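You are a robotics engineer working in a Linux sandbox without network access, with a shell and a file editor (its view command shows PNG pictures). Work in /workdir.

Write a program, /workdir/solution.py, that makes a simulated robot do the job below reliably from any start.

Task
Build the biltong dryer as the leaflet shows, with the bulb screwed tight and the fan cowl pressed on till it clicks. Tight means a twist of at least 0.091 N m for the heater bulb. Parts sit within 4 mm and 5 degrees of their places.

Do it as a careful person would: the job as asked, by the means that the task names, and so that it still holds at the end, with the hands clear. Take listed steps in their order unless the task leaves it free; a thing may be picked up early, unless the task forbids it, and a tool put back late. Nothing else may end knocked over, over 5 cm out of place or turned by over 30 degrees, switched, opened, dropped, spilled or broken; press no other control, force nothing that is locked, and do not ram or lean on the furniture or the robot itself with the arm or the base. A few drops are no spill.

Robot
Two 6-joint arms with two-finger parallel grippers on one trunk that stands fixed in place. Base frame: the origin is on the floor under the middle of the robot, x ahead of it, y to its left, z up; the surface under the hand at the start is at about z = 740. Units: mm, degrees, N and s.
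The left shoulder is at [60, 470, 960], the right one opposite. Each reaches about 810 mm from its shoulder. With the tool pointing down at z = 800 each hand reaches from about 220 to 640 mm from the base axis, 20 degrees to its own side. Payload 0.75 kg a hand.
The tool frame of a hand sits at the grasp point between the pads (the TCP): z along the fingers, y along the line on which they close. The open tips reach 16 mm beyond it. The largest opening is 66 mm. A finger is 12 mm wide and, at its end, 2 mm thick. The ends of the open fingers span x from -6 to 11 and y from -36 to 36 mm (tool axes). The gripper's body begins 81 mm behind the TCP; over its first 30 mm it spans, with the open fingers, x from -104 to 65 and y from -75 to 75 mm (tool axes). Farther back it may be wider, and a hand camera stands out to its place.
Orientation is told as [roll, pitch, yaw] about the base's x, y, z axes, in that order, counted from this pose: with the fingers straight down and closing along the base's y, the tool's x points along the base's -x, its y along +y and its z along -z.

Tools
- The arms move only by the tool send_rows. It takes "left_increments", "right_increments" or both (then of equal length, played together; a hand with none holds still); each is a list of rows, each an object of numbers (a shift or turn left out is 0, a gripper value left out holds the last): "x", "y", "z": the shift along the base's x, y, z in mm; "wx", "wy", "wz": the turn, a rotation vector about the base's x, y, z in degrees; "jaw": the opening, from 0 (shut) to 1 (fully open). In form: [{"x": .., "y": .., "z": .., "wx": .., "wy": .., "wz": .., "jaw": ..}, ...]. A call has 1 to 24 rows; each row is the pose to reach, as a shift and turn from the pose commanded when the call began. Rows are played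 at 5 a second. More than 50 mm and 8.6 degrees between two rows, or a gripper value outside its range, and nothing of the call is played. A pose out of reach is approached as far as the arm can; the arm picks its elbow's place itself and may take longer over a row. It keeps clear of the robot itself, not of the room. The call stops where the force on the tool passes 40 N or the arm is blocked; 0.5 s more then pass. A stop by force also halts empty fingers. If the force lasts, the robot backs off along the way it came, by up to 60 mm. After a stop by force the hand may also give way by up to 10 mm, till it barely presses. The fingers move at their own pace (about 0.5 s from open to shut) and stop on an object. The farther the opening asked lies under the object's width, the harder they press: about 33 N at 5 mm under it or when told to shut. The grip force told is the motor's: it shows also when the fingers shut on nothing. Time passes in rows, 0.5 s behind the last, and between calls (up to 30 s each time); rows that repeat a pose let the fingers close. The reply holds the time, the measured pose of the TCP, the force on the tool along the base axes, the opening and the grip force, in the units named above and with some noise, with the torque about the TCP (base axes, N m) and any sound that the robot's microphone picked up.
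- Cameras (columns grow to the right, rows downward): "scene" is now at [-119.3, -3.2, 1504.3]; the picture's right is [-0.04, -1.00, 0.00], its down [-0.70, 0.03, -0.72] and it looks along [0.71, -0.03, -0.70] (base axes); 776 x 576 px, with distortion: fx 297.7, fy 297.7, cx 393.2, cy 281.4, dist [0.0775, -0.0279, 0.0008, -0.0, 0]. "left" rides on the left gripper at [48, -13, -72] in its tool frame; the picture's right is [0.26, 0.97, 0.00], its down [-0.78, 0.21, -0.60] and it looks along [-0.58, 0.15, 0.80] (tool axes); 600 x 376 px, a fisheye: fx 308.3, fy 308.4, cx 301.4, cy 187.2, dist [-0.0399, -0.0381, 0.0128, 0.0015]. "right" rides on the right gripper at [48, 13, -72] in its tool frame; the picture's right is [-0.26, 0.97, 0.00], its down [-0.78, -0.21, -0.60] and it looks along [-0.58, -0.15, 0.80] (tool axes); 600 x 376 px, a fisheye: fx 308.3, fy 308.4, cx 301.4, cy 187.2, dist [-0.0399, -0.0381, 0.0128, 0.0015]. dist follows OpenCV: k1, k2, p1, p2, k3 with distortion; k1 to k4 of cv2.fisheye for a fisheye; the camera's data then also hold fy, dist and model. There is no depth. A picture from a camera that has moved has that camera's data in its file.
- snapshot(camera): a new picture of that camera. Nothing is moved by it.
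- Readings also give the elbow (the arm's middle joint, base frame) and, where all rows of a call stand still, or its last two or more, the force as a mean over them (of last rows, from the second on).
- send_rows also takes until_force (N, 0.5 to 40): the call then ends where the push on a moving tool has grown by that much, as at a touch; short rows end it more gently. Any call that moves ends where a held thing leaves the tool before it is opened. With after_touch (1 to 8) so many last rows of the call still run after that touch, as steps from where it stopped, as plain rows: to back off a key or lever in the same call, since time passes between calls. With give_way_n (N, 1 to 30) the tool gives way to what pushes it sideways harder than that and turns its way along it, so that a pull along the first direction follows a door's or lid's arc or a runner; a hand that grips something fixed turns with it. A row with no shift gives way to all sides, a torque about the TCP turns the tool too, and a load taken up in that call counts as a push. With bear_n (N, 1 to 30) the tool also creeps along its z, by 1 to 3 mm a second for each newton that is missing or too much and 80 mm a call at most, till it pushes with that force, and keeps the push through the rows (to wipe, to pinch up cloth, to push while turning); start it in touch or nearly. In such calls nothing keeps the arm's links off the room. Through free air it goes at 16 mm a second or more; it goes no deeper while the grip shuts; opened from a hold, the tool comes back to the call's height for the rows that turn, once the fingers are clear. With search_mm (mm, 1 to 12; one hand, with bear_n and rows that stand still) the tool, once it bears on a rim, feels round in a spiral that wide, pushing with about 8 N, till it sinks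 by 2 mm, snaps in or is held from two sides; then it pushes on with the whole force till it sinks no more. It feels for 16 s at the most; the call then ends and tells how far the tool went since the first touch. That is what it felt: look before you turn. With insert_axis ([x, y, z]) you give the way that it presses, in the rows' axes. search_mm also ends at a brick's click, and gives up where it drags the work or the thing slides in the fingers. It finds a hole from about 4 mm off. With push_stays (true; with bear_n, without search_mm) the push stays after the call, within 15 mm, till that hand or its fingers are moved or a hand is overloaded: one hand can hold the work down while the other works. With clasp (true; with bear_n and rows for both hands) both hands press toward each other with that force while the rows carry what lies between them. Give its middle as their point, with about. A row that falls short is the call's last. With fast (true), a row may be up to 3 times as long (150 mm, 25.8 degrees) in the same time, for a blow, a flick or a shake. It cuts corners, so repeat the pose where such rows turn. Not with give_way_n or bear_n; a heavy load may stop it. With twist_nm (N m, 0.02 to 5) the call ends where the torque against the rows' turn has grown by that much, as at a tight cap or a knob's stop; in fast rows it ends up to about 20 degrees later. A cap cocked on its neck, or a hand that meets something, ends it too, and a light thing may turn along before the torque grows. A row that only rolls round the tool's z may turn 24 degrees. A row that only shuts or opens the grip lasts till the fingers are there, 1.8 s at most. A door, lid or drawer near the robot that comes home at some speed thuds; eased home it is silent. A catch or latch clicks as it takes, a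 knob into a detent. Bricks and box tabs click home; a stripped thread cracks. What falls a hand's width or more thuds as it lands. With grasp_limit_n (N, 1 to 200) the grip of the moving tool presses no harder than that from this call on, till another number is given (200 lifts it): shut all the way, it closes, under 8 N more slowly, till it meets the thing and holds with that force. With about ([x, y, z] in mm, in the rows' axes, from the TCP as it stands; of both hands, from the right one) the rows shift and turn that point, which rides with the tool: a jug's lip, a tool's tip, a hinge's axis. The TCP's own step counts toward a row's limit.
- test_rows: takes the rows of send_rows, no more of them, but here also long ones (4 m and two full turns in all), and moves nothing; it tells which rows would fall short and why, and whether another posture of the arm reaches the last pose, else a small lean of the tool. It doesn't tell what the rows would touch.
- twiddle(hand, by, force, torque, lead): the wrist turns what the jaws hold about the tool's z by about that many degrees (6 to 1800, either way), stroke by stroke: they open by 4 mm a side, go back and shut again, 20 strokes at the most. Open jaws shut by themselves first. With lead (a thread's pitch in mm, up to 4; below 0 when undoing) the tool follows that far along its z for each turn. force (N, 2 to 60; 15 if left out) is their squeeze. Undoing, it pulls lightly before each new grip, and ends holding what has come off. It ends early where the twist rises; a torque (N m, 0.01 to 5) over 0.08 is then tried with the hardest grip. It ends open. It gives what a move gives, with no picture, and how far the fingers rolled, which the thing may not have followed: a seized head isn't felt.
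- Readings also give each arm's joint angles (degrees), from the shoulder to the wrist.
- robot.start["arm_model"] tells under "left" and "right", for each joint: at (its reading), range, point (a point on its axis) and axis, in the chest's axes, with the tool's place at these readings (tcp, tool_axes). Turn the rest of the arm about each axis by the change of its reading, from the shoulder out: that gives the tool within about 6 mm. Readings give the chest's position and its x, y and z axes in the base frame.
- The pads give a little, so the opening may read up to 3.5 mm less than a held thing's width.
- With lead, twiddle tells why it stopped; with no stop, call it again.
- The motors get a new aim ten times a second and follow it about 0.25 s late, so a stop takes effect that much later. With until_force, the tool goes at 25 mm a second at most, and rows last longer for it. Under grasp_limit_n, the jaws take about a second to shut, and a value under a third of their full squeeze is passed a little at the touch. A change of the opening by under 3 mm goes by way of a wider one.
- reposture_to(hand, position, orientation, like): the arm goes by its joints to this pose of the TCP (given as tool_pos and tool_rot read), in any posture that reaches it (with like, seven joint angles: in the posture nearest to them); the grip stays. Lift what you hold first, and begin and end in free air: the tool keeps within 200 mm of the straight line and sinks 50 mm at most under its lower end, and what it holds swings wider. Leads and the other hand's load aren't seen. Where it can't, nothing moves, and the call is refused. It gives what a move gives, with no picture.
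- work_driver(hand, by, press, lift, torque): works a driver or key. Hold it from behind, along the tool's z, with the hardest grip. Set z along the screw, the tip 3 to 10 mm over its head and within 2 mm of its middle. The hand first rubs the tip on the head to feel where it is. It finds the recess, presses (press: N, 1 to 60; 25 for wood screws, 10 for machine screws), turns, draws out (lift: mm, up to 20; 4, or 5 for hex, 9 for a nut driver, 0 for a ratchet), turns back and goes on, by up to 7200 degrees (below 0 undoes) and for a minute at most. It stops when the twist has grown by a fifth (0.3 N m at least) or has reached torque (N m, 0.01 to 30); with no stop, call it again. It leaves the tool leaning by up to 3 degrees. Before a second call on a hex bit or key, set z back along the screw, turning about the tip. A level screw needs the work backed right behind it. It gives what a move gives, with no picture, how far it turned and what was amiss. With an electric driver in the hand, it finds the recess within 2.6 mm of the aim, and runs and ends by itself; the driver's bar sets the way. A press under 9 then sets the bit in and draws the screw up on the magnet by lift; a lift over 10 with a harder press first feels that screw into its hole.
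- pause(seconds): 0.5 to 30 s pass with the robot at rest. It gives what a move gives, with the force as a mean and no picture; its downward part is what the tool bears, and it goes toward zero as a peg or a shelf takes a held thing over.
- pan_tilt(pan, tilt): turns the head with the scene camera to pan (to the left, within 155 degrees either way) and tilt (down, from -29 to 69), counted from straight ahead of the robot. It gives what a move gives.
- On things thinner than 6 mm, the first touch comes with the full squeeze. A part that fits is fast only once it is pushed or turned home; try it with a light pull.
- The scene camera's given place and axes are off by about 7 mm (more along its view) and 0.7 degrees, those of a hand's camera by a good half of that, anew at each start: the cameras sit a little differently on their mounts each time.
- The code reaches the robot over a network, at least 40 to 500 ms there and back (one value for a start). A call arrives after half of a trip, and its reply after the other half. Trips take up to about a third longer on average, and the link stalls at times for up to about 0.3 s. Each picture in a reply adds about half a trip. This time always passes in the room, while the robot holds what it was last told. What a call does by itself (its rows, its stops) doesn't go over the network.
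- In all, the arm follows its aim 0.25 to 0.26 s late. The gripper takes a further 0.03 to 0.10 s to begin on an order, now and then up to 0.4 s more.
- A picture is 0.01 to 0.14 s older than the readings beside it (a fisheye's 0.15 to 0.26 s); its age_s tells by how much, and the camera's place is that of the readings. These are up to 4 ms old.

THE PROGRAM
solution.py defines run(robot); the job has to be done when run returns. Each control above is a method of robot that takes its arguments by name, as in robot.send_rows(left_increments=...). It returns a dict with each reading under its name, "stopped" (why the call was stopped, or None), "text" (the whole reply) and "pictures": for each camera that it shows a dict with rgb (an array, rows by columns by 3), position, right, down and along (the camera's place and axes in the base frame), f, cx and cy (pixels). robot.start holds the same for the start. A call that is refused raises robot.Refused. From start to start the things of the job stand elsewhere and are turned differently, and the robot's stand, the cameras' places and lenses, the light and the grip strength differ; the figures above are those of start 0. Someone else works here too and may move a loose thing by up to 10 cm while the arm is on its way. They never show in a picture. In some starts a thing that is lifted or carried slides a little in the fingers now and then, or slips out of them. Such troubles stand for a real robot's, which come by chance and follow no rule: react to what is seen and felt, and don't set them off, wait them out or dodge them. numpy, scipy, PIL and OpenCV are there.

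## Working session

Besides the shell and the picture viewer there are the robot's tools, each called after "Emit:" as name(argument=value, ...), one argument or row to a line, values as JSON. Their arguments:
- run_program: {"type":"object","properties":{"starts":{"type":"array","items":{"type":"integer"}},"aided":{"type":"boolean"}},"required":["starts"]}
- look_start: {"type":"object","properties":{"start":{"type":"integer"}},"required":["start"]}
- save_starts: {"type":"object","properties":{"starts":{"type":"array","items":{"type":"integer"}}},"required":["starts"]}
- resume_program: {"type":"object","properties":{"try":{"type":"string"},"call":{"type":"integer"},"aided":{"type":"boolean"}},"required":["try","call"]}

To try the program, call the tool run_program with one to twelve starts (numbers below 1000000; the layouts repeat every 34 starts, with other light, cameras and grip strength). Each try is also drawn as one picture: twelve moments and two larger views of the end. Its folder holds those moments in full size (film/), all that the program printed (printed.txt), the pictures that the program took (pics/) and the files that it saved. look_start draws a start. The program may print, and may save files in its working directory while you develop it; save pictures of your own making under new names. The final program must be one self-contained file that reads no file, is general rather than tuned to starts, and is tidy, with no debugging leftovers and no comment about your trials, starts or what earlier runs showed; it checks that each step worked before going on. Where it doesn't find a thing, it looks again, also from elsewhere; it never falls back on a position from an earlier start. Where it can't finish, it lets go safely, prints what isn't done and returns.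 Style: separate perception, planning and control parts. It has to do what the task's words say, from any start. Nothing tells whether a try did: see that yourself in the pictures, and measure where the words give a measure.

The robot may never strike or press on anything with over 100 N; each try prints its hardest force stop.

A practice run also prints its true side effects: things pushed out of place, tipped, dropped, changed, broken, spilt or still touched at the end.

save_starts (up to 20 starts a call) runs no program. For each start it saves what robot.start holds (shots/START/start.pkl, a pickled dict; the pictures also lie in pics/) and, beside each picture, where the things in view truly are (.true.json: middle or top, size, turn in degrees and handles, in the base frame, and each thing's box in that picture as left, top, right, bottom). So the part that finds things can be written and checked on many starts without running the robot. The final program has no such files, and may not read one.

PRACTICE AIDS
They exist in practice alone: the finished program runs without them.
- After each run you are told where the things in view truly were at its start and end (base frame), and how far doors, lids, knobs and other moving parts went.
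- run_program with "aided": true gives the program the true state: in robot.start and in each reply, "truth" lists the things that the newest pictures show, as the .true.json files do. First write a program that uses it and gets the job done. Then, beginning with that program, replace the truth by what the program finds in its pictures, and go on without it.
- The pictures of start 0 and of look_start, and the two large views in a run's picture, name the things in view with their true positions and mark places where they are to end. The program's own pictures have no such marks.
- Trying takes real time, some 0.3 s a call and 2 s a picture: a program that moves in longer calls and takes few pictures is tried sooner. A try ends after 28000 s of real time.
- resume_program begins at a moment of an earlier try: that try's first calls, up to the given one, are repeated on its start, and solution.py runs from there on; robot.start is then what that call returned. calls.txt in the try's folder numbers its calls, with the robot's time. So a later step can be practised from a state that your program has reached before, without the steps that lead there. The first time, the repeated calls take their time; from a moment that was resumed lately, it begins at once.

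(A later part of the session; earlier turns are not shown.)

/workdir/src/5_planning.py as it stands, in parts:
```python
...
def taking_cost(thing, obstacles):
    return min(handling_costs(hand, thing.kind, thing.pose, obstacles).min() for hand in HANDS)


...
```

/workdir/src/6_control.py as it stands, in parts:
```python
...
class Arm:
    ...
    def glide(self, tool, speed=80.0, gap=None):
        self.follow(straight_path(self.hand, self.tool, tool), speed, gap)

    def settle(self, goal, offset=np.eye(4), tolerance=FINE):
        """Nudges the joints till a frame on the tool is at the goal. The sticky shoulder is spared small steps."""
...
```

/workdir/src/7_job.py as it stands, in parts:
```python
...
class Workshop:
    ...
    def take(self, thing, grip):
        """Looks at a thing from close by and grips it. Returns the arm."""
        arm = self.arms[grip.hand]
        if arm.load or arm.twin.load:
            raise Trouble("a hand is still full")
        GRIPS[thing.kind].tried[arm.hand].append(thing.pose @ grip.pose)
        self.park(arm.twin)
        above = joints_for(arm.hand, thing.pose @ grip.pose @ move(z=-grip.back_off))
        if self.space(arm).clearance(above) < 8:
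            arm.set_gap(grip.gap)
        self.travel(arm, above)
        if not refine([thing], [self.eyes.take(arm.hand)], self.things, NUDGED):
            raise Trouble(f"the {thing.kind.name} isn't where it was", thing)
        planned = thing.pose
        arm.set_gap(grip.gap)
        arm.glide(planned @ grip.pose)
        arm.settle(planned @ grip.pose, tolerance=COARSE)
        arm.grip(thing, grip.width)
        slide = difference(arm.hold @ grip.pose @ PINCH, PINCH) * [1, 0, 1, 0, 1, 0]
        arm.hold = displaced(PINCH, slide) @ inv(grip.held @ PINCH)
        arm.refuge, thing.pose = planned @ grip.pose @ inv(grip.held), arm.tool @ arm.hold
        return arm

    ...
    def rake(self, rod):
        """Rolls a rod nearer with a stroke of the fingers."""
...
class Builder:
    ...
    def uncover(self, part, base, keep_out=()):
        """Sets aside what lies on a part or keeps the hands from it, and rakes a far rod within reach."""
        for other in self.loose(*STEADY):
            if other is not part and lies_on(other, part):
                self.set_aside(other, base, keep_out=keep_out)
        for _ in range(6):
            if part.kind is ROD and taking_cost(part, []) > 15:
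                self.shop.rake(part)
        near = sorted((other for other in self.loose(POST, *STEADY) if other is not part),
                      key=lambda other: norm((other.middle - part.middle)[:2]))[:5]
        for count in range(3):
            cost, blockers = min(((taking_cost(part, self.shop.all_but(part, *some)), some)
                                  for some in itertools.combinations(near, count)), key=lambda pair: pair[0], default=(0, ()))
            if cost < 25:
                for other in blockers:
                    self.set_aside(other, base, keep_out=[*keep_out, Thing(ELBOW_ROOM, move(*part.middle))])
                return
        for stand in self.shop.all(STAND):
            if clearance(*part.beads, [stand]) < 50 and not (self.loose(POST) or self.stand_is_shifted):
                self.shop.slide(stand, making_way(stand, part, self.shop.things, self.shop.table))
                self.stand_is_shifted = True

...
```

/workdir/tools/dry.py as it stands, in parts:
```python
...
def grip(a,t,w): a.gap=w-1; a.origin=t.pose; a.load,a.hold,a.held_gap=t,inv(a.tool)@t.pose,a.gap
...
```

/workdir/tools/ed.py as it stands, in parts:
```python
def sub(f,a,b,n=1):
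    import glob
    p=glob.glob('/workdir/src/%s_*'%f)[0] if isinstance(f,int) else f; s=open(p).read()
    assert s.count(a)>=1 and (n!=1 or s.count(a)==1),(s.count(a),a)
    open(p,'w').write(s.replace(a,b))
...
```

```bash
cd /workdir; cat tools/trace.py; cat tools/ed.py; cat tools/sum.py
```

```text
# development tracing: wraps the program's functions with logging, overlays and checkpoints
import functools,glob
def shot(pics,outs,things,tag):
    ims=[draw(p,outs,things,2) for p in pics if p.fisheye][-3:]
    if ims: cv2.imwrite('o_%s_%s.jpg'%(''.join(c for c in pics[0].name if c.isdigit()).zfill(4),tag),np.hstack(ims))
_fit=fit; LAST={}
def fit(pictures,things,freedoms,scene,reaches):
    o=_fit(pictures,things,freedoms,scene,reaches); who=sys._getframe(1).f_code.co_name
    if who not in('spot','register','adjust','find_mount'):
        log('  %s'%who,' '.join('%s:%s'%(t.kind.name[:5],'/'.join('%.2f(%d)'%(agreement([x]),len(x.points)) for x in o if x.thing is t)) for t in things),*[str(f.used.round(1)+0).replace('0.','.').replace(' . ',' 0 ') if 0 else '('+' '.join('%.2g'%round(v,1) if abs(v)>=.05 else '0' for v in f.used)+')' for f in freedoms[:2]]); shot(pictures,o,[],who)
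    return o
def wrapm(cls,name,before=None,after=None):
    f=getattr(cls,name)
    def g(self,*a,**k):
        if before: before(self,*a,**k)
        r=f(self,*a,**k)
        if after: after(self,r,*a,**k)
        return r
    setattr(cls,name,g)
def _t(self,m,thing=None): log('TROUBLE',m); Exception.__init__(self,m); self.thing=thing
Trouble.__init__=_t
def ck(b,tag): save(b,'ck%d.pkl'%b.shop.robot.n); log('CHECKPOINT',b.shop.robot.n,tag)
wrapm(Arm,'settle',None,lambda s,r,goal,offset=np.eye(4),tolerance=None:log('  settled',difference(goal,s.tool@offset).round(1)))
wrapm(Workshop,'take',lambda s,t,g:log('TAKE',desc(t),g.hand,'tilt %d roll %d'%(lean(g.pose),np.degrees(np.arcsin((t.pose@g.pose)[2,1])))))
wrapm(Builder,'set_aside',lambda s,t,*a,**k:log('ASIDE',desc(t)))
wrapm(Workshop,'find_again',None,lambda s,r,g,*a:log('REFOUND',desc(g[0])))
wrapm(Builder,'span',None,lambda s,r,*a:log('  SPAN',r.round(1)))
def _ad(s,p):
    g=min((s.base.pose@q for q in PLACES[p.kind]),key=lambda g:norm(g[:3,3]-p.pose[:3,3])); m=move(*p.kind.bounds.middle)
    log('CHECK',p.kind.name,to_twist(inv(g@m)@nearest_alike(p.kind,p.pose,g)@m).round(1))
wrapm(Builder,'adopt',_ad)
wrapm(Builder,'let_go',None,lambda s,r,*a:log('  LETGO',to_twist(r).round(1)))
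wrapm(Workshop,'rake',lambda s,t:log('RAKE',desc(t)))
def _sg(s,r,arm,place,*a): LAST['goal']=r[0]; LAST['part']=arm.load; log('  SIGHT',to_twist(inv(r[0])@arm.load.pose).round(1))
wrapm(Builder,'sight',None,_sg)
wrapm(Arm,'carry',None,lambda s,r,poses,*v:len(poses)>1 and LAST.get('part') is s.load and log('  CARRIED',to_twist(inv(LAST['goal'])@s.load.pose).round(1),'dq',(s.joints-joints_for(s.hand,poses[-1]@inv(s.hold))).round(1)))
wrapm(Builder,'insert',None,lambda s,r,arm,place:log('INSERTED',to_twist(inv(s.base.pose@place)@arm.load.pose).round(1)))
wrapm(Builder,'add',None,lambda s,r,p,pl:ck(s,p.kind.name))
wrapm(Builder,'set_base',None,lambda s,r:ck(s,'base'))
wrapm(Builder,'tighten',None,lambda s,r,b:ck(s,'tight'))
def only(*kinds):
    f=Builder.add_all
    Builder.add_all=lambda s,k:k in kinds and f(s,k)
    if BULB not in kinds: Builder.tighten=lambda *a:None
    if COWL not in kinds: Builder.snap_on=lambda *a:None
def start_no(): return int(os.getcwd().split('start')[-1])
def resume(robot,path):
    o=restore(path,Spy(robot,int(path.split('ck')[-1][:-4]))); b=o if isinstance(o,Builder) else Builder(o)
    for a,t in itertools.permutations(b.shop.arms.values()): a.twin=t
    return b
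def guarded(f):
    def run(robot):
        try: f(robot)
        except Exception as e: log(traceback.format_exc()); print('EXC',repr(e))
    return run
Arm.push=0.0; Arm.in_command=True; Arm.heard_click=False; Builder.stand_is_shifted=False; Builder.base_is_set=True; Builder.bulb_is_tight=False
wrapm(Builder,'bulb_height',None,lambda s,r,*a:log('BULBZ %.1f'%r,desc(s.base)))
def sub(f,a,b,n=1):
    import glob
    p=glob.glob('/workdir/src/%s_*'%f)[0] if isinstance(f,int) else f; s=open(p).read()
    assert s.count(a)>=1 and (n!=1 or s.count(a)==1),(s.count(a),a)
    open(p,'w').write(s.replace(a,b))
def between(f,a,b,new):
    import glob
    p=glob.glob('/workdir/src/%s_*'%f)[0] if isinstance(f,int) else f; s=open(p).read()
    assert s.count(a)==1,(s.count(a),a)
    i=s.index(a); j=s.index(b,i) if b else len(s)
    open(p,'w').write(s[:i]+new+s[j:])
import re,glob,sys
for f in sorted(glob.glob('/workdir/runs/%s*/log.txt'%sys.argv[1])):
    out=[];n=0;call=0;aside=False
    for l in open(f):
        if l[0]=='#': call=int(l.split()[0][1:])
        if l.startswith('ASIDE'): aside=True
        if l.startswith('TAKE'): out.append(l.split()[1][:4]+('>' if aside else '')); n=0; aside=False
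        if 'SIGHT' in l: n+=1
        if l.startswith('INSERTED'): out[-1]+=str(n)
        if l.startswith('TROUBLE'): out.append('[%d %s]'%(call,l[12:60].strip()))
        if l.startswith('DONE'): out.append('DONE')
    print(f.split('/')[3][4:],*out)
```

```bash
cd /workdir; cat > /tmp/w/e1.py <<'EOF'
exec(open('/workdir/tools/ed.py').read())
sub(7,"""        arm.glide(planned @ grip.pose)
        arm.settle(planned @ grip.pose, tolerance=COARSE)
        arm.grip(thing, grip.width)
        slide""","""        arm.glide(planned @ grip.pose)
        if thing.kind is ROD:
            arm.glide(planned @ grip.pose, gap=grip.width + 5)
        arm.settle(planned @ grip.pose, tolerance=COARSE)
        arm.grip(thing, grip.width)
        slide""")
sub(7,"""        for _ in range(6):
            if part.kind is ROD and taking_cost(part, []) > 15:
                self.shop.rake(part)
""","""        for most in (12, 6, 6, 6, 6, 6):
            if part.kind is not ROD or taking_cost(part, []) < most:
                break
            self.shop.rake(part)
""")
EOF
python /tmp/w/e1.py; cat src/5_planning* | head -400
```

```text
# ======================================================================================
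# Planning: postures, paths and views
# ======================================================================================

JOINT_LEVERS = np.array([8.0, 8.0, 7.0, 4.0, 4.0, 2.5])  # roughly how far a degree in each joint moves the hand
CHANCE = np.random.default_rng(0)


class Trouble(Exception):
    """A step that didn't work or can't be done as things stand, with the thing whose pose is now in doubt."""

    def __init__(self, message, thing=None):
        super().__init__(message)
        self.thing = thing


class NoWay(Trouble):
    """No free path leads to a posture. Nothing has moved."""


def strain(joints):
    """How awkward postures are: near a joint's end, a straight elbow or a straight wrist. Infinite if unusable."""
    room = np.minimum(joints - JOINT_LOW, JOINT_HIGH + [0, 3, 0, 0, 0, 0] - joints).min(-1)
    bend, nod = joints[..., 2] - ELBOW_KINK, joints[..., 4]
    cost = sum((np.maximum(0, easy - angle) / scale) ** 2
               for angle, easy, scale in ((bend, 50, 18), (nod, 45, 18), (room, 16, 8)))
    return np.where((room > 6) & (bend > 17) & (nod > 17), cost, np.inf)


def way_length(start, goal):
    return norm((goal - start) * JOINT_LEVERS, axis=-1)


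class Space:
    """Where one arm can go with its fingers at a gap and with a load, which is given in the tool's frame."""

    def __init__(self, hand, obstacles, gap, load=None):
        self.hand, self.obstacles, self.loaded = hand, obstacles, load is not None
        pieces = hand_pieces(np.eye(4), gap) + ([load] if load else [])
        self.centres = np.vstack([piece.beads[0] for piece in pieces])
        kinds = [piece.kind for piece in pieces] + [LOWER_LINK, UPPER_LINK]
        self.radii = np.concatenate([kind.beads[:, 3] for kind in kinds])

    def clearance(self, joints, enough=ROOMY, floor=TABLE_Z):
        _, upper, _, fore, _, tool = link_poses(self.hand, joints)
        centres = np.concatenate([apply(tool, self.centres), apply(fore, LOWER_LINK.beads[:, :3]),
                                  apply(upper, UPPER_LINK.beads[:, :3])], -2)
        return np.minimum(clearance(centres, self.radii, self.obstacles, enough),
                          (centres[..., 2] - self.radii).min(-1) - floor)

    def palm_room(self, joints, kind, pose):
        """How far the palm is from the table and from the thing between the fingers."""
        centres = apply(tool_pose(self.hand, joints), PALM.beads[:, :3])
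        return np.minimum(clearance(centres, PALM.beads[:, 3], [Thing(kind, pose)]),
                          (centres[..., 2] - PALM.beads[:, 3]).min(-1) - TABLE_Z) - 5

    def palm_clearance(self, joints):
        return clearance(apply(tool_pose(self.hand, joints), PALM.beads[:, :3]), PALM.beads[:, 3], self.obstacles, 40)

    def _waypoints(self, ends, count):
        """Postures over both ends and round the way between them, with the hand leaning as it does at the ends."""
        tools = tool_pose(self.hand, ends)
        steps = np.array([25, 50, 90, 150, 220])[:, None]
        exits = np.concatenate([move(z=steps) @ tools, tools @ move(z=-steps)]).reshape(-1, 4, 4)
        share = np.clip(CHANCE.uniform(-0.2, 1.2, (count, 1)), 0, 1)
        poses = turn(Z, CHANCE.normal(0, 90, count)) @ tools[share[:, 0].round().astype(int)]
        poses[:, :3, 3] = (tools[0, :3, 3] + share * (tools[1, :3, 3] - tools[0, :3, 3])
                           + CHANCE.normal((-30, 0, 110), (90, 90, 70), (count, 3)))
        direct = ends[0] + share * (ends[1] - ends[0]) + CHANCE.normal([0, -15, 0, 0, 0, 0], 12, (count, 6))
        joints = np.vstack([joints_for(self.hand, np.vstack([exits, poses])), direct[::3]])
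        return joints[np.isfinite(strain(joints))]

    def path(self, start, goal):
        """Postures that lead from start to goal, well clear of things and with a load kept upright if that can be."""
        ends = np.array([start, goal])
        if not np.all((goal > JOINT_LOW + 1) & (goal < JOINT_HIGH - 1)):
            raise Trouble(f"the {self.hand} arm doesn't reach")
        end_room, end_ups = self.clearance(ends), tool_pose(self.hand, ends)[:, 2, :3]
        half_lean = np.degrees(np.arccos(np.clip(end_ups[0] @ end_ups[1], -1, 1))) / 2

        def free(joints):
            needed = np.minimum(margin, (end_room - 1.5 + margin / 200 * way_length(joints[:, None], ends)).min(1))
            upright = (tool_pose(self.hand, joints)[:, 2, :3] @ end_ups.T).max(1) > np.cos(np.radians(half_lean + sway))
            return (self.clearance(joints, margin + 1) > needed) & (upright | (not self.loaded))

        def passable(a, b):
            joints = np.linspace(a, b, 3 + int(way_length(a, b) / 18))
            return free(joints[2::5]).all() and free(joints).all()

        for margin, sway, count in ((30, 20, 150), (18, 20, 300), (18, 40, 400), (6, 50, 600)):
            if passable(start, goal):
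                return ends
            waypoints = self._waypoints(ends, count)
            nodes = np.vstack([ends, waypoints[free(waypoints)]])
            route = shortest_route(nodes, ROOMY - self.clearance(nodes), passable)
            if route:
                return nodes[route]
        raise NoWay(f"the {self.hand} arm finds no free way")


def shortest_route(nodes, tolls, passable):
    """The postures' numbers on a way from the first to the second. Only the legs of promising ways are tested."""
    lengths = way_length(nodes[:, None], nodes) ** 1.4 / 10 + tolls + 1
    passed = set()
    for _ in range(250):
        before = dijkstra(csr_matrix(lengths), indices=0, return_predecessors=True)[1]
        if before[1] < 0:
            break
        route = [1]
        while route[0]:
            route.insert(0, before[route[0]])
        for a, b in set(itertools.pairwise(route)) - passed:
            if passable(nodes[a], nodes[b]):
                passed.add((a, b))
                lengths[a, b] /= 3
            else:
                lengths[a, b] = lengths[b, a] = 0
        if passed.issuperset(itertools.pairwise(route)):
            for index in range(len(route) - 2, 0, -1):
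                if passable(nodes[route[index - 1]], nodes[route[index + 1]]):
                    del route[index]
            return route
    return None


def straight_path(hand, start, goal):
    """Postures that take the tool along a straight line."""
    change = difference(goal, start)
    shares = np.linspace(0, 1, 2 + int(norm(change) / 8))
    joints = joints_for(hand, np.array([displaced(start, share * change) for share in shares]))
    if not np.all((joints > JOINT_LOW + 1) & (joints < JOINT_HIGH - 1)) or joints[:, 2].min() < ELBOW_KINK + 6:
        raise Trouble(f"the {hand} arm doesn't reach")
    return joints


def parking_posture(hand):
    """High up beside the work, and out of the head's view of it."""
    joints = joints_for(hand, move(300, 440 * SIDE[hand], 1075) @ FINGERS_DOWN)
    return joints * [1, 1, 1, 1, 1, 0]


def looking_postures(hand, mount, targets, distances, headings, dips):
    """Postures in which the camera has each target just beyond the fingertips."""
    cameras = (move(*np.transpose(targets)) @ turn(Z, headings) @ turn(Y, 90 + dips) @ move(z=-distances)
               @ turn(Y, -10) @ turn(Z, 90))
    return joints_for(hand, cameras @ inv(mount))


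def visibility(camera, points, things):
    """How well a hand's camera at this pose would show each point, from 0 to 1."""
    offsets = points - camera[:3, 3]
    distance, rays = norm(offsets, axis=1), unit(offsets)
    local = rays @ camera[:3, :3]
    shown = (local[:, 2] > 0.62) & (np.abs(local[:, 1]) < 0.5)
    shown[shown] = first_hits(things, camera[:3, 3], rays[shown])[0] > distance[shown] - 3
    return shown * np.minimum(1, 260 / distance)


def watching_postures(space, mount, part, goal, dryer, facing):
    """Two postures from which a hand sees a part, its goal and the dryer: roughly along facing, and across that."""
    foot, count = part.pose[:3, 3], 5000
    lowest = min(-50, 0.8 * (dryer[0].pose[2, 3] - foot[2]))
    targets = foot + CHANCE.uniform(lowest, min(70, lowest + part.kind.height + 70), (count, 1)) * [0, 0, 1]
    headings = bearing(foot - SHOULDER[space.hand]) + CHANCE.uniform(-110, 110, count)
    joints = looking_postures(space.hand, mount, targets, CHANCE.uniform(160, 400, count), headings,
                              CHANCE.uniform(15, 65, count))
    joints = joints[strain(joints) < 1][:800]
    joints = joints[space.clearance(joints) > 35][:150]
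    if not len(joints):
        raise Trouble(f"the {space.hand} hand has no place to watch from")
    own = apply(part.pose, part.kind.bounds.corners * [1.1, 1.1, 0.7])
    points = np.vstack([own] + [apply(thing.pose, thing.kind.bulk[0].corners) for thing in dryer[:1] + landmarks_for(part.kind, dryer)])
    tools = tool_pose(space.hand, joints)
    shown = [visibility(tool @ mount, points, space.obstacles + hand_pieces(tool, WIDEST_GAP)[:2]) for tool in tools]
    of_part, of_base, of_landmarks = (some.mean(1) for some in np.split(np.array(shown), [8, 16], 1))
    sights = unit((goal - tools @ mount)[:, :3, 3])
    worth = of_part * np.clip(of_base, 0.04, 0.25) * (0.2 + of_landmarks) * np.clip(-sights[:, 2], 0.02, 0.4)
    first = np.argmax(worth * (0.6 + np.minimum(np.abs(unit(sights * [1, 1, 0]) @ facing), 0.8)))
    return [joints[first], joints[np.argmax(worth * norm(np.cross(sights, sights[first]), axis=1))]]


class Tour:
    """Chooses views of the table for the hands, each showing most of what has been seen least."""

    def __init__(self, table, area, height=TABLE_Z + 35):
        points = grid(*[np.arange(low, high, 35) for low, high in area.T], [height])
        self.table, self.points = table, points[table.distance(points) < 40]
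        self.unseen = np.ones(len(self.points))
        self.visited = {hand: [] for hand in HANDS}

    def next_view(self, space, mount, landmarks, lowest, margin):
        """The next posture for a hand, unlike its earlier ones and with landmarks in view."""
        hand, count = space.hand, 1500
        targets = CHANCE.choice(self.points, count)
        headings = bearing(targets - SHOULDER[hand]) + CHANCE.uniform(-130, 130, count)
        joints = looking_postures(hand, mount, targets, CHANCE.uniform(200, 400, count), headings,
                                  CHANCE.uniform(45, 95, count))
        joints = joints[strain(joints) < 1]
        tips = tool_pose(hand, joints)[:, :3, 3]
        joints = joints[(tips[:, 2] > lowest) & (self.table.distance(tips + [60, 0, 0]) < -100)
                        & (norm((tips - SHOULDER[hand])[:, :2], axis=1) > 220)][:150]
        joints = joints[space.clearance(joints) > margin][:60]
        if not len(joints):
            raise Trouble(f"the {hand} hand has no place to look from")
        corners = np.vstack([apply(thing.pose, thing.kind.bulk[0].corners) for thing in landmarks] + [self.points[:1]])
        shown = np.array([visibility(tool @ mount, np.vstack([self.points, corners]),
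                                     space.obstacles + hand_pieces(tool, WIDEST_GAP)[:2]) for tool in tool_pose(hand, joints)])
        steepness = np.clip(1.3 * unit((tool_pose(hand, joints) @ mount)[:, None, :3, 3] - self.points)[..., 2], 0, 1)
        ground, marks = shown[:, :len(self.points)] * steepness, shown[:, len(self.points):]
        novelty = np.min([np.full(len(joints), 90.0)] + [norm((joints - earlier) * [0.5, 1, 1, 1, 1, 0.5], axis=1)
                                                         for earlier in self.visited[hand]], 0)
        best = np.argmax(ground @ self.unseen * novelty * (1 + np.minimum(marks.sum(1), 8)))
        self.unseen *= 1 - 0.7 * ground[best]
        self.visited[hand].append(joints[best])
        return joints[best]


# ======================================================================================
# Planning: grips, transfers and where to build
# ======================================================================================

PINCH = move(3.5, 0, 10)
GAZE = np.array([-0.6, 0, 0.8])  # roughly where a hand's camera looks, in the tool's axes
OPEN_TO_TAKE, OPEN_TO_LEAVE = 14.0, 7.0
STROKE = 154  # degrees that the wrist turns the bulb at one go
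Grip = collections.namedtuple("Grip", "hand width gap back_off pose held")  # the tool's pose as it takes, and as it holds


class Grips:
    """The ways to hold a kind, as tool poses in its frame. Those in one column come to the same hold.

    A family is (width, x, y, height of the fingertips, turns about z, largest tilt, cost). The hand tilts about
    the line on which it closes, so that the pads stay flat on the thing. Thin things right themselves in the
    fingers, so they can also be taken with the hand rolled to one side, by up to most_roll.
    """

    def __init__(self, kind, lift, most_roll, *families):
        variants, rolls = [], np.arange(-most_roll, most_roll + 1, 7)
        for width, x, y, tips, yaws, most_tilt, cost in families:
            gaps = width + OPEN_TO_TAKE + 2 * (kind.height - tips - 8) * np.tan(np.radians(np.abs(rolls)))
            for yaw, tilt in grid(yaws, np.linspace(-most_tilt, most_tilt, 1 + 2 * round(most_tilt / 7.5))):
                cosine, sine = np.cos(np.radians(tilt)), abs(np.sin(np.radians(tilt)))
                pinches = (move(x, y, tips + 4) @ turn(X, rolls) @ move(z=7 * cosine + 5 * sine - 4)
                           @ turn(Z, yaw) @ FINGERS_DOWN @ turn(Y, tilt))
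                depth = min((kind.height - tips) / (abs(cosine) + 1e-6), kind.bounds.half[:2].max() / (sine + 1e-6) + 7)
                variants.append((pinches @ inv(PINCH), gaps, width, depth + 25, cost + (tilt / 50) ** 2))
        poses, gaps, self.widths, self.back_offs, self.costs = map(np.array, zip(*variants))
        turns = turn(Z, np.arange(0, 360, kind.period or 15))
        self.poses = np.vstack(turns[:, None, None] @ poses.swapaxes(0, 1))
        self.gaps = np.tile(np.minimum(gaps.T, WIDEST_GAP), (len(turns), 1))
        self.lift, self.tried = lift, {hand: [] for hand in HANDS}

    def repeats(self, hand, tools):
        """How often each tool pose, or one much like it, has been tried on this kind."""
        return sum((norm(tools[:, :3, 3] - tool[:3, 3], axis=1) < 25) & (norm((tools - tool)[:, :3, :3], axis=(1, 2)) < 0.6)
                   for tool in self.tried[hand])

    def choose(self, hand, column, row, held_row):
        return Grip(hand, self.widths[column], self.gaps[row, column], self.back_offs[column],
                    *self.poses[[row, held_row], column])


GRIPS = {kind: Grips(kind, *rest) for kind, *rest in (
    (BASE, 0, 0, (44.6, 0, 0, DECK + 2, np.arange(0, 180, 15), 60, 0)),
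    (STAND, 0, 0, *[(28.8, x, 24.9, 25, (0, 180), 23, abs(x) / 60) for x in (-90, -30, 30, 90)]),
    (LID, 30, 0, (49.8, 0, 0, LID_DECK + 2, (0, 90), 60, 0)),
    (BULB, 35, 0, (25.6, 0, 0, 27, [0], 68, 0), (25.6, 0, 0, 33, [0], 120, 3)),
    (DISH, 30, 0, (45.4, 0, 0, 6, [90], 60, 0), (3, 21.2, 0, 7, (90, 270), 38, 3), (3, 0, 35.7, 7, (0, 180), 30, 4)),
    (SHIELD, 40, 0, (54, 0, 0, 40, [0], 68, 0), (54, 0, 0, 52, [0], 45, 2)),
    (POST, 45, 0, (20, 0, 0, 155, [0], 90, 0)),
    (MESH, 58, 14, (4, 0, 0, 142, [0], 60, 0)),
    (PANE, 58, 21, *[(4, x, 0, 138, [0], 60, abs(x) / 10) for x in (-25, 0, 25)]),
    (ROD, 30, 21, *[(9.5, x, 0, -0.7, [0], 60, (x / 25) ** 2) for x in (-40, -20, 0, 20, 40)]),
    (FAN, 30, 0, (38.6, 0, 0, 14, [0], 60, 0)),
    (COWL, 40, 0, (57.7, 0, 0, 12, [0], 60, 0)))}


def handling_costs(hand, kind, pose, obstacles=None, height=None):
    """What each grip costs to take a thing from a pose, or to bring it there from a height above.

    Without obstacles this goes by posture alone, and the pose may be a stack.
    """
    if pose.ndim > 2 and len(pose) > 20:
        return np.concatenate([handling_costs(hand, kind, half, None, height) for half in np.array_split(pose, 2)])
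    grips = GRIPS[kind]
    tools = pose[..., None, None, :, :] @ grips.poses
    roll = np.abs(tools[..., 2, 1])
    usable = (roll < (0.08 if height and kind is not ROD else 0.66)) & (tools[..., 2, 2] < 0.2)
    tools, (rows, columns) = tools[usable], np.nonzero(usable)[-2:]
    joints = joints_for(hand, np.stack([tools, tools @ move(z=-grips.back_offs[columns]), move(z=height or grips.lift) @ tools]))
    costs = strain(joints).mean(0) + np.nan_to_num(np.maximum(0, 90 - joints[0, :, 2]) / 25) ** 2
    upward_gaze = np.maximum(0, tools[:, 2, :3] @ GAZE + 0.6)
    costs += 8 * upward_gaze ** 2 if height else 4 * grips.repeats(hand, tools)
    costs[np.ptp(joints, axis=0).max(-1) > 70] = np.inf
    gaps = np.minimum(grips.widths[columns] + OPEN_TO_LEAVE, WIDEST_GAP) if height else grips.gaps[rows, columns]
    for gap in set(gaps) if obstacles is not None else ():
        space = Space(hand, obstacles, gap)
        chosen = np.flatnonzero(np.isfinite(costs) & (gaps == gap))
        for some in np.array_split(chosen, 1 + len(chosen) // 80):
            postures = np.concatenate([joints[:, some], joints[:2, some].mean(0, keepdims=True)])
            room = np.minimum(space.clearance(postures, 12, TABLE_Z - 12).min(0), space.palm_room(postures[0], kind, pose))
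            costs[some] += np.interp(room, (-3, 0.5, 12), (12, 3, 0), left=np.inf)
    all_costs = np.where(usable, (roll / 0.13) ** 1.5, np.inf)
    all_costs[usable] += costs
    return all_costs


def taking_cost(thing, obstacles):
    return min(handling_costs(hand, thing.kind, thing.pose, obstacles).min() for hand in HANDS)


def carrying_costs(hand, starts, ends):
    """How far the wrist turns between two tool poses, and how far that tips the load on the way."""
    first, last = joints_for(hand, starts), joints_for(hand, ends)
    upright = np.sum(tool_pose(hand, (first + last) / 2)[:, 2, :3] * unit((starts + ends)[:, 2, :3]), 1)
    return (norm((last - first)[:, 3:], axis=1) / 200) ** 2 + 12 * (1 - upright) + 100 * (upright < 0)


class Transfer:
    """The best way to take a thing from a pose to a goal, which it enters from a height above."""

    def __init__(self, kind, pose, goal, obstacles, height=None):
        grips = GRIPS[kind]
        self.goal, self.height, self.cost, self.grip = goal, height or ENTRIES[kind].height, np.inf, None
        for hand in HANDS:
            taking = handling_costs(hand, kind, pose, obstacles) + grips.costs
            if taking.min() >= self.cost:
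                continue
            costs = taking[:, None] + handling_costs(hand, kind, goal, obstacles, self.height)
            cheapest = np.argsort(costs, None)[:min(np.isfinite(costs).sum(), 400)]
            rows, held_rows, columns = np.unravel_index(cheapest, costs.shape)
            costs = costs.flat[cheapest] + carrying_costs(hand, pose @ grips.poses[rows, columns], goal @ grips.poses[held_rows, columns])
            space = Space(hand, obstacles, 0)
            for i in itertools.takewhile(lambda i: costs[i] < self.cost, np.argsort(costs)[:30]):
                grip = grips.choose(hand, columns[i], rows[i], held_rows[i])
                cost = costs[i] + (0 if height else ENTRIES[kind].side_costs(space, goal, inv(grip.held)).min())
                if cost < self.cost:
                    self.cost, self.grip = cost, grip


def next_transfer(parts, goals, things):
    """Which of like parts to fetch next and for which goal, so that no goal is walled in by the others."""
    def cost(part, goal, more=()):
        return min(Transfer(part.kind, part.pose, goal, [*(thing for thing in things if thing is not part), *more]).cost, 40)

    costs = np.array([[cost(part, goal) for goal in goals] for part in parts])

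    def urgency(pair):
        others = [Thing(parts[0].kind, goal) for goal in np.delete(goals, pair[1], 0)]
        return costs[pair] < 40, cost(parts[pair[0]], goals[pair[1]], others) - 1.2 * costs[pair]

    return max(zip(*linear_sum_assignment(costs)), key=urgency)


def floor_gaps(kind, poses, things):
    """For each thing and each pose of a kind, how far their footprints are apart."""
    gaps = np.empty((len(things), len(poses)), np.float32)
    own = poses[:, :2, :2]
    for gap, thing in zip(gaps, things):
        sides = thing.pose[:2, :3] * thing.kind.bounds.half
        heading = turn(Z, bearing(max(sides.T, key=norm)))[:2, :2]
        axes = np.concatenate([own, np.broadcast_to(heading, own.shape)], 2)
        apart = np.abs(np.einsum("ni,nij->nj", thing.middle[:2] - poses[:, :2, 3], axes))
        gap[:] = (apart - kind.bounds.half[:2] @ np.abs(own.transpose(0, 2, 1) @ axes) - np.abs(sides.T @ axes).sum(1)).max(1)
    return gaps


def lies_on(upper, lower):
    return min(upper.middle[2] - lower.middle[2], upper.pose[2, 3] - lower.pose[2, 3]) > 4 > clearance(*upper.beads, [lower])


def edge_gaps(kind, poses, table):
    return -np.max([table.distance(apply(poses, corner[None])[:, 0]) for corner in kind.bounds.corners[::2]], 0)


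def free_poses(kind, attitude, table, things):
    """Poses of a kind all over the table, and the room that each has round it."""
    x, y, yaw = grid(*[np.arange(low, high, 20) for low, high in WORK_AREA.T], np.arange(0, kind.period or 360, 15)).T
    poses = move(x, y, TABLE_Z) @ turn(Z, yaw)
    room = np.minimum(floor_gaps(kind, poses, things).min(0), edge_gaps(kind, poses, table))
    return poses @ attitude, room - norm(attitude[:2, 3])


def refuge(space, kind, hold, table):
    """A free pose on the table where a hand can stand its load, just as it holds it."""
    poses, room = free_poses(kind, np.eye(4), table, space.obstacles)
    some = CHANCE.permutation(np.flatnonzero(room > 12))[:1500]
    poses = poses[some] @ turn(Z, kind.period * CHANCE.integers(4, size=len(some)))
    tools = poses @ inv(hold)
    joints = joints_for(space.hand, np.stack([tools, tools @ move(z=-60), move(z=GRIPS[kind].lift) @ tools]))
    costs = strain(joints).max(0) - np.minimum(room[some], 60) / 20
    for i in np.argsort(costs)[:300]:
        if np.isfinite(costs[i]) and space.clearance(joints[:, i], 15, TABLE_Z - 12).min() > 10:
            return poses[i]
    raise Trouble(f"there is no place to put the {kind.name} down")


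def resting_place(thing, goal, table, obstacles, later_obstacles, keep_out, attitude):
```

```bash
cd /workdir; sed -n '401,$p' src/5_planning*
```

```text
    """A transfer to a free pose on the table from which a thing best gets on to its goal later; None if there is none."""
    kind, grips = thing.kind, GRIPS[thing.kind]
    poses, room = free_poses(kind, attitude, table, obstacles + keep_out)
    reach = np.array([norm(poses[:, :2, 3] - SHOULDER[hand][:2], axis=1) for hand in HANDS])
    some = np.concatenate([CHANCE.permutation(np.flatnonzero((room > 12) & (reach.min(0) > 240) & (within < 660)))[:60]
                           for within in (reach.max(0), reach.min(0))])
    poses, to, on = poses[some], [], []
    for hand in HANDS:
        there = handling_costs(hand, kind, poses).min(1) + grips.costs
        to.append(there + handling_costs(hand, kind, thing.pose, obstacles).min(0))
        on.append(there + handling_costs(hand, kind, goal, later_obstacles, ENTRIES[kind].height).min(0))
    crowding = -np.minimum(room[some], 60) / 20
    order = np.argsort(np.min(to, (0, 2)) + np.minimum(np.min(on, (0, 2)), 40) + crowding)
    least, best = np.inf, None
    for count, i in enumerate(order[:50]):
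        transfer = Transfer(kind, thing.pose, poses[i], obstacles, grips.lift)
        cost = transfer.cost + min(Transfer(kind, poses[i], goal, later_obstacles).cost, 40) + crowding[i]
        if cost < least:
            least, best = cost, transfer
        if count > max(5, least):
            break
    return best


def allotment_costs(parts, goals, obstacles=None):
    """What it costs at best to bring like parts to their goals. Without obstacles, for each row of goals."""
    kind = parts[0].kind
    grips, costs = GRIPS[kind], 60.0
    for hand in HANDS:
        taking = np.array([handling_costs(hand, kind, part.pose, obstacles).min(0) for part in parts]) + grips.costs
        leaving = np.stack([handling_costs(hand, kind, goal, obstacles, ENTRIES[kind].height).min(-2)
                            for goal in np.moveaxis(goals, -3, 0)], -2)
        direct = (leaving[..., None, :] + taking).min(-1)
        relayed = leaving.min(-1, keepdims=True) + (3 if kind in STEADY else 25 if kind is POST else 60)
        costs = np.minimum(costs, np.minimum(direct, relayed))
    orders = np.array(list(itertools.permutations(range(len(parts)))))
    return costs[..., np.arange(len(parts)), orders].sum(-1).min(-1)


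def scene_before(kind, things, base):
    """The things as they will stand when it is a kind's turn, with the base at this pose."""
    earlier = list(itertools.takewhile(lambda other: other is not kind, PLACES))
    return ([thing for thing in things if thing.kind not in earlier + [BASE]] + [Thing(BASE, base)]
            + [Thing(other, base @ place) for other in earlier for place in PLACES[other]])


def screwing_postures(hand, bulb):
    """Postures with the tool on the axis of a bulb, or of each of a stack, and the wrist's last joint at its middle."""
    return joints_for(hand, bulb @ move(z=40) @ FINGERS_DOWN) * [1, 1, 1, 1, 1, 0]


def steadying_postures(hand, base):
    """Postures in which shut fingertips bear on the base far from its middle, with the hand leaning outward."""
    spots = np.vstack([grid([-102, 102], [-28, 28]), grid([-62, 62], [-67, 67])])
    index, swing, tilt, roll = grid(range(len(spots)), [-40, 0, 40], [30, 42, 54], np.arange(0, 360, 45)).T
    x, y = spots[index.astype(int)].T
    tools = (base @ move(x, y, DECK + 3) @ turn(Z, bearing(np.c_[x, y]) + swing) @ turn(Y, tilt) @ turn(Z, roll)
             @ FINGERS_DOWN @ move(-4, 0, -17))
    joints = joints_for(hand, np.stack([tools, move(z=25) @ tools]))
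    return joints[0, np.isfinite(strain(joints)).all(0) & (np.ptp(joints, axis=0).max(1) < 40)]


def screwing_plan(base, obstacles):
    """The hand that screws the bulb in, the posture in which its strokes begin, and that of the other hand."""
    choices = []
    for hand, other in itertools.permutations(HANDS):
        upright, holds = screwing_postures(hand, base @ PLACES[BULB][0]), steadying_postures(other, base)
        if not np.isfinite(strain(upright)) or not len(holds):
            continue
        hold_rooms = Space(other, obstacles + arm_pieces(hand, upright, 40)[3:], 0).clearance(holds, 30)
        for middle in range(-80, 81, 40):
            stroke = upright + (middle + SIDE[hand] * np.linspace(STROKE, -STROKE, 7)[:, None] / 2) * np.eye(6)[5]
            swept = [piece for tool in tool_pose(hand, stroke) for piece in hand_pieces(tool, 40)]
            rooms = np.minimum(hold_rooms, Space(other, swept, 0).clearance(holds, 30))
            rooms = np.minimum(rooms, Space(hand, obstacles, 40).palm_clearance(stroke).min())
            costs = np.where(rooms > 3, strain(upright) + strain(holds) + abs(middle) / 100 - rooms / 4, np.inf)
            choices.append((costs.min(), hand, stroke[0], holds[costs.argmin()]))
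    cost, *plan = min(choices, key=lambda choice: choice[0], default=[np.inf])
    if not np.isfinite(cost):
        raise Trouble("there is no room to hold the base and turn the bulb")
    return plan


def pressing_plan(cowl, obstacles):
    """The hand and posture with which to press two fingertips on the cowl's top."""
    yaw, tilt = grid(range(0, 360, 15), range(-40, 41, 10)).T
    tools = cowl @ move(z=COWL.height) @ turn(Z, yaw) @ FINGERS_DOWN @ turn(Y, tilt) @ move(-4, 0, -17)
    choices = []
    for hand in HANDS:
        joints = joints_for(hand, np.stack([tools, move(z=40) @ tools]))
        costs = strain(joints).max(0) + (tilt / 25) ** 2 + np.abs(wrap(yaw, 90)) / 15 + joints[0, :, 1] / 20
        costs[(Space(hand, obstacles, 45).clearance(np.nan_to_num(joints[1])) < 20) | np.isnan(costs)] = np.inf
        choices.append((costs.min(), hand, joints[0, costs.argmin()]))
    return min(choices, key=lambda choice: choice[0])[1:]


def raking_plan(rod, obstacles):
    """The hand and the tool poses of a stroke that comes down behind a rod and rolls it toward the robot.

    To reach that far, the wrist may be straighter than it is elsewhere.
    """
    along, yaw, tilt = grid(range(-40, 41, 20), (90, 270), range(-60, 61, 3)).T
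    hands = (move(along) @ turn(Z, yaw) @ FINGERS_DOWN @ turn(Y, np.outer([1, 1, 0.8], tilt))
             @ move(5 * np.sign(tilt) - 4, 0, -17))
    choices = []
    for hand in HANDS:
        outward = np.sign((rod.middle - SHOULDER[hand]) @ rod.pose[:3, 1])
        tips = rod.pose @ move(0, outward * np.array([8, 14, -34]), np.array([20, 1, 14]))
        tools = tips[:, None] @ hands
        joints = joints_for(hand, tools)
        costs = strain(joints + [0, 0, 0, 0, 6, 0]).max(0) + (tilt / 25) ** 2 + np.abs(along) / 20
        costs[Space(hand, obstacles, 30).clearance(np.nan_to_num(joints), 12, TABLE_Z - 12).min(0) < 2] = np.inf
        choices.append((costs.min(), hand, tools[:, costs.argmin()]))
    cost, *plan = min(choices, key=lambda choice: choice[0])
    if not np.isfinite(cost):
        raise Trouble("a rod lies out of reach")
    return plan


def building_costs(base, things):
    """How awkward the build is with the base at a pose. A stack of poses is judged by the arms' postures alone."""
    costs = 2 * np.minimum(50, np.min([strain(screwing_postures(hand, base @ PLACES[BULB][0])) for hand in HANDS], 0))
    for kind in (POST, MESH, PANE, LID):
        parts = [thing for thing in things if thing.kind is kind]
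        obstacles = [thing for thing in scene_before(kind, things, base) if thing.kind is not kind] if base.ndim == 2 else None
        if parts:
            costs = costs + allotment_costs(parts, base[..., None, :, :] @ PLACES[kind][:len(parts)], obstacles)
    return costs


def cheapest_ways(tolls, start):
    """Costs and predecessors of the cheapest ways through a grid of x, y and yaw. Turning on the spot costs more."""
    index = np.arange(tolls.size).reshape(tolls.shape)
    free = np.flatnonzero(np.isfinite(tolls))
    steps = grid(*[(-1, 0, 1)] * 3)[:13].astype(int)
    ends = np.array([np.roll(index, step, (0, 1, 2)).flat[free] for step in steps])
    costs = (norm(steps, axis=1) + 1.5 * ~steps[:, :2].any(1))[:, None] * (tolls.flat[free] + tolls.flat[ends]) / 2
    usable = np.isfinite(costs)
    graph = csr_matrix((costs[usable], (np.broadcast_to(free, ends.shape)[usable], ends[usable])), (tolls.size,) * 2)
    return dijkstra(graph, directed=False, indices=start, return_predecessors=True)


def base_route(base, things, table):
    """The poses through which to slide the base to where both hands build best, and the things in its way."""
    offsets = np.arange(-70, 70) * 10.0
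    xs, ys = (at + offsets[np.abs(at + offsets - middle) < span] for at, middle, span in zip(base.middle, (500, 150), (300, 400)))
    x, y, yaw = grid(xs, ys, bearing(base.pose[:3, 0]) + np.arange(0, 180, 5)).T
    poses = move(x, y, base.pose[2, 3]) @ turn(Z, yaw)
    start = np.argmin(np.hypot(x - base.middle[0], y - base.middle[1]))
    loose = [thing for thing in things if thing.kind in STEADY]
    fixed = [thing for thing in things if thing not in loose + [base]]
    fixed_gaps, loose_gaps = floor_gaps(BASE, poses, fixed), floor_gaps(BASE, poses, loose)
    room = np.minimum(fixed_gaps.min(0), edge_gaps(BASE, poses, table) + 8)
    touched = loose_gaps < np.clip(loose_gaps[:, [start]] - 1, 0, 9)
    efforts = np.array([6.0 if thing.kind is LID else 2.5 for thing in loose])
    tolls = np.where(room > min(5, room[start] - 1), 0.05 + 0.02 * np.maximum(0, 15 - room) + 0.1 * efforts @ touched, np.inf)
    tolls = tolls.reshape(len(xs), len(ys), -1)
    tolls[[0, -1]] = tolls[:, [0, -1]] = np.inf
    lengths, before = cheapest_ways(tolls, start)
    reach = np.max([np.hypot(x - at[0], y - at[1]) for at in SHOULDER.values()], 0)
    ends = np.flatnonzero(np.isfinite(lengths) & (room > 12))
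    ends = np.r_[start, CHANCE.permutation(ends[np.argsort(reach[ends])][:9000])[:350]]
    tall = [thing.middle[2] + thing.kind.bounds.half[2] > TABLE_Z + 80 for thing in fixed]
    costs = np.maximum(0, 50 - fixed_gaps[tall][:, ends].min(0)) / 10
    choices = []
    for end, cost in zip(ends, costs):
        route = [end]
        while route[0] != start:
            route.insert(0, before[route[0]])
        in_way = touched[:, route].any(1)
        squeeze = np.maximum(0, min(12, room[start]) - room[route].min()) / 3
        turning = np.count_nonzero(np.diff(yaw[route]))
        choices.append((cost + efforts @ in_way + squeeze + 0.04 * len(route) + 0.12 * turning + 2 * (end != start), route, in_way))
    promising = np.argsort([choice[0] for choice in choices] + building_costs(poses[ends], things))[:30]
    _, route, in_way = choices[min(promising, key=lambda i: choices[i][0] + building_costs(poses[ends[i]], things))]
    return (move(x[route], y[route], base.pose[2, 3]) @ turn(Z, np.unwrap(yaw[route], period=180)),
            list(itertools.compress(loose, in_way)))


def flat_on_table(pose):
    return move(*pose[:2, 3], TABLE_Z) @ turn(Z, bearing(pose[:3, 0]))


def legs_of(route):
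    """Splits a route into legs of at most about 80 mm or 20 degrees."""
    steps = np.array([difference(after, before) for before, after in itertools.pairwise(route)])
    numbers = np.cumsum(np.maximum(norm(steps[:, :2], axis=1) / 80, np.abs(steps[:, 5]) / 20)).astype(int)
    return [route[1:][numbers == number][::-2][::-1] for number in np.unique(numbers)]


def rest_of_route(route, pose):
    """The route from a pose on, which lies on it or near it."""
    gaps = norm(apply(route, SOCKETS) - apply(pose, SOCKETS), axis=2).max(1)
    return np.concatenate([[pose], route[np.flatnonzero(gaps <= max(gaps.min(), 9)).max() + 1:]])


def making_way(stand, part, things, table):
    """A short route for the empty stand that best frees a part lying close by it."""
    others = [thing for thing in things if thing not in (stand, part)]
    poses = move(*np.vstack([circle(radius, 0, 12) for radius in (20, 33)]).T) @ stand.pose
    poses = poses[np.minimum(floor_gaps(STAND, poses, others + [part]).min(0), edge_gaps(STAND, poses, table)) > 4]
    return np.linspace(stand.pose, min([stand.pose, *poses], key=lambda pose: taking_cost(part, [Thing(STAND, pose), *others])), 3)


def sliding_grip(kind, route, obstacles):
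    """The grip that takes a thing farthest along a route, and the number of poses that it gets through."""
    grips, choices = GRIPS[kind], []
    for hand in HANDS:
        taking = handling_costs(hand, kind, route[0], obstacles) + grips.costs
        joints = joints_for(hand, route[:, None, None] @ grips.poses)
        strains = np.where(np.abs(np.diff(joints, axis=0, prepend=joints[:1])).max(-1) < 30, strain(joints), np.inf)
        counts = np.isfinite(np.cumsum(strains, 0)).sum(0)
        costs = taking + np.nan_to_num(strains, posinf=0).mean(0) + 20 * (counts < len(route)) - counts
        space = Space(hand, obstacles, grips.widths[0] + OPEN_TO_LEAVE)
        for i, j in zip(*np.unravel_index(np.argsort(costs, None)[:25], costs.shape)):
            if np.isfinite(costs[i, j]):
                count = np.cumprod(space.clearance(joints[:counts[i, j], i, j], 10) > 3).sum()
                cost = costs[i, j] + 20 * (count < counts[i, j]) + counts[i, j] - count
                choices += [(cost, grips.choose(hand, j, i, i), count)] if count > 1 else []
    if not choices:
        raise Trouble(f"no hand can take hold of the {kind.name}")
    return min(choices, key=lambda choice: choice[0])[1:]


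# ======================================================================================
# Planning: how each part goes in
# ======================================================================================

class Entry:
    """A part's way into its place. The arms are less exact than the fits, so most parts go in askew:
    one corner dips in where there is room, is swept home, and then guides the rest.

    height: how far above its place the part is brought. rim: the height below which it is in.
    stops, sweep, finish: points (x, y, z, share of the skew) of the leading corner, counted outward and up from
    its place; the share may be given for x and y apart. The arm settles at each stop, within the tolerance,
    and finishes only if the part is in after the sweep.
    corner, skew: the leading corner; how steeply the part rises from it along x and y, and how far it is swung out.
    push, play: the force with which the sweep bears down, and how near its place that has to leave the corner.
    proud: how far above its place the part may still seem to be when it is in.
    """

    def __init__(self, height, rim, stops, sweep=(), finish=((0, 0, 0, 0),), corner=(0, 0), skew=(0, 0, 0),
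                 push=0.0, play=3.0, proud=3.0, tolerance=(1.2, 1.2, 0.9, 0.8, 0.8, 0.5)):
        self.height, self.rim, self.stops, self.sweep, self.finish = height, rim, stops, list(sweep), finish
        self.corner, self.skew, self.tolerance = np.array(corner), np.array(skew), np.array(tolerance)
        self.push, self.play, self.proud = push, play, proud
        self.choices = grid(*[[-1, 1] if reach else [1] for reach in corner])
        self.ways = np.array([self.poses(self.stops + self.sweep, sides) for sides in self.choices])

    def lead(self, sides):
        return move(*self.corner * sides)

    def poses(self, points, sides):
        """The part's poses in its place's frame, when the corner on these sides of x and y leads."""
        poses = []
        for x, y, z, *share in points:
            rise_x, rise_y, swing = self.skew * np.resize(share, 3) * [*sides, sides.prod()]
            poses.append(move(*(self.corner + (x, y)) * sides, z) @ from_twist(np.r_[0, 0, 0, -rise_y, rise_x, -swing]))
        return poses @ inv(self.lead(sides))

    def side_costs(self, space, goal, hold):
        """For each choice of leading sides, how much more awkward and cramped the skew makes it for the arm."""
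        joints = joints_for(space.hand, goal @ self.ways @ inv(hold))
        room = space.palm_clearance(np.nan_to_num(joints)).min(1)
        straight = min(strain(joints_for(space.hand, goal @ inv(hold))), 10)
        return np.maximum(0, strain(joints).max(1) - straight) + np.interp(room, (-5, 5, 25), (12, 3, 0), left=np.inf)

    def best_sides(self, space, goal, hold):
        """The sides that can lead, easiest first. A sweep that bears down goes best away from the shoulder."""
        costs = self.side_costs(space, goal, hold)
        if not np.isfinite(costs).any():
            raise Trouble(f"the {space.hand} arm doesn't reach the place")
        costs -= space.clearance(np.nan_to_num(joints_for(space.hand, goal @ self.ways @ inv(hold))), 25).min(1) / 4
        costs -= self.push * self.choices @ (unit(goal[:2, 3] - SHOULDER[space.hand][:2]) @ goal[:2, :2])
        return [self.choices[i] for i in np.argsort(costs) if costs[i] < costs.min() + 2.5]

    def caught(self, offset, sides):
        """Whether a part at this pose in its place's frame has its leading corner in."""
        *aside, up = (inv(self.lead(sides)) @ offset @ self.lead(sides))[:3, 3]
        return np.abs(aside).max() < self.play and up < self.rim - 2

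    def rise(self, offset):
        """How high above its place the highest corner of such a part's foot is."""
        return apply(offset, grid(*zip(self.corner, -self.corner), [0]))[:, 2].max()


def lowest_release(space, tool):
    """How far above a tool pose the hand has to stay to be clear."""
    heights = np.arange(0, 50, 3)
    room = space.clearance(np.nan_to_num(joints_for(space.hand, move(z=heights) @ tool)), 10)
    return heights[np.argmax(room > min(-2, room.max() - 1))]


def straight_entry(height, rim, stir):
    """Short parts go straight down, and are stirred round under light pressure till they drop in."""
    turns = np.arange(17) / 8
    radii, depths = np.interp(turns, (0, 1, 2), (0, stir, 0)), np.interp(turns, (0, 1.3, 2), (rim - 1, rim - 3, 0))
    spiral = np.c_[radii * np.cos(2 * np.pi * turns), radii * np.sin(2 * np.pi * turns), depths, 0 * turns]
    return Entry(height, rim, [(0, 0, rim + 6, 0)], finish=spiral, tolerance=(0.8, 0.8, 2, 0.8, 0.8, 0.6))


def panel_entry(half_length, swing):
    """The posts rock at a touch. Each is pushed back by an edge, and falls onto it as that slides past the slot.

    The panel comes down swung out like a door, takes the first post, pushes it back, and swings shut on the second.
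    """
    first = [(0.5, y, 145, 1) for y in (4, -4, 2.5, 0)]
    second = [(x, 0, 143, share) for x, share in ((7.5, 1), (7.5, 0.2), (0, 0.2), (0, -0.3), (0, 0.15), (0, 0))]
    return Entry(185, 166, [(-12, 4, 178, 1), (-12, 4, 145, 1)], first + second + [(0, 0, 115, 0)],
                 corner=(half_length, 0), skew=(0, 0, swing), play=6, proud=9, tolerance=(1.2, 1.2, 4, 0.8, 0.8, 0.5))


PANEL_SHAKE = move(0, np.array([0, 4, -4, 2, 0]), 115)
ENTRIES = {
    BULB: straight_entry(35, 8, 3),
    DISH: Entry(28, 4.5, [(-3, -3, 9, 1), (-3, -3, 1.5, 1), (1.5, 1.5, 1.5, 1), (1.5, 1.5, 1.5, 0)],
                corner=(22.7, 37.2), skew=(8, 5, 0), proud=2.6, tolerance=(0.8, 0.8, 0.9, 0.8, 0.8, 0.5)),
    SHIELD: straight_entry(72, 8, 1.5),
    POST: Entry(42, 24, [(-5, -5, 29, 1), (-5, -5, 21, 1)], [(4, 4, 19.5, 1)],
                [(4, 4, 14.5, 0.55), (1, 1, 7.5, 0), (0, 0, 0, 0)], (10, 10), (11.5, 11.5, 0), push=1.5, proud=6),
    MESH: panel_entry(49, 9.5),
    PANE: panel_entry(84, 5.7),
    ROD: straight_entry(30, 8, 0),
    LID: Entry(30, 8, [(4, 4, 15, 1), (4, 4, 3.5, 1), (-2.5, 4, 3.5, 1), (-2.5, 4, 3.5, 0, 1), (0, -2.5, 3.5, 0, 0.8),
                       (0, -2.5, 2.5, 0)], corner=(100, 65), skew=(3, 4.5, 0), proud=4.5,
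               tolerance=(0.5, 0.6, 1.2, 0.4, 0.4, 0.25)),
    FAN: Entry(32, 12.3, [(-4, -4, 18, 1)], [(-4, -4, 10, 1), (3, 3, 8.5, 1)], [(3, 3, 3, 0), (0, 0, 0, 0)],
               (20, 20), (10, 10, 0), push=1.0, proud=5),
    COWL: Entry(45, 12.3, [(2, 2, 29, 1), (2, 2, 16, 1), (2, 2, 6.5, 1), (-2.5, -2.5, 6.5, 1), (-2.5, -2.5, 6.5, 0)],
                corner=(25, 25), skew=(11, 11, 0), proud=8, tolerance=(0.8, 0.8, 1.2, 0.8, 0.8, 0.5)),
}
```

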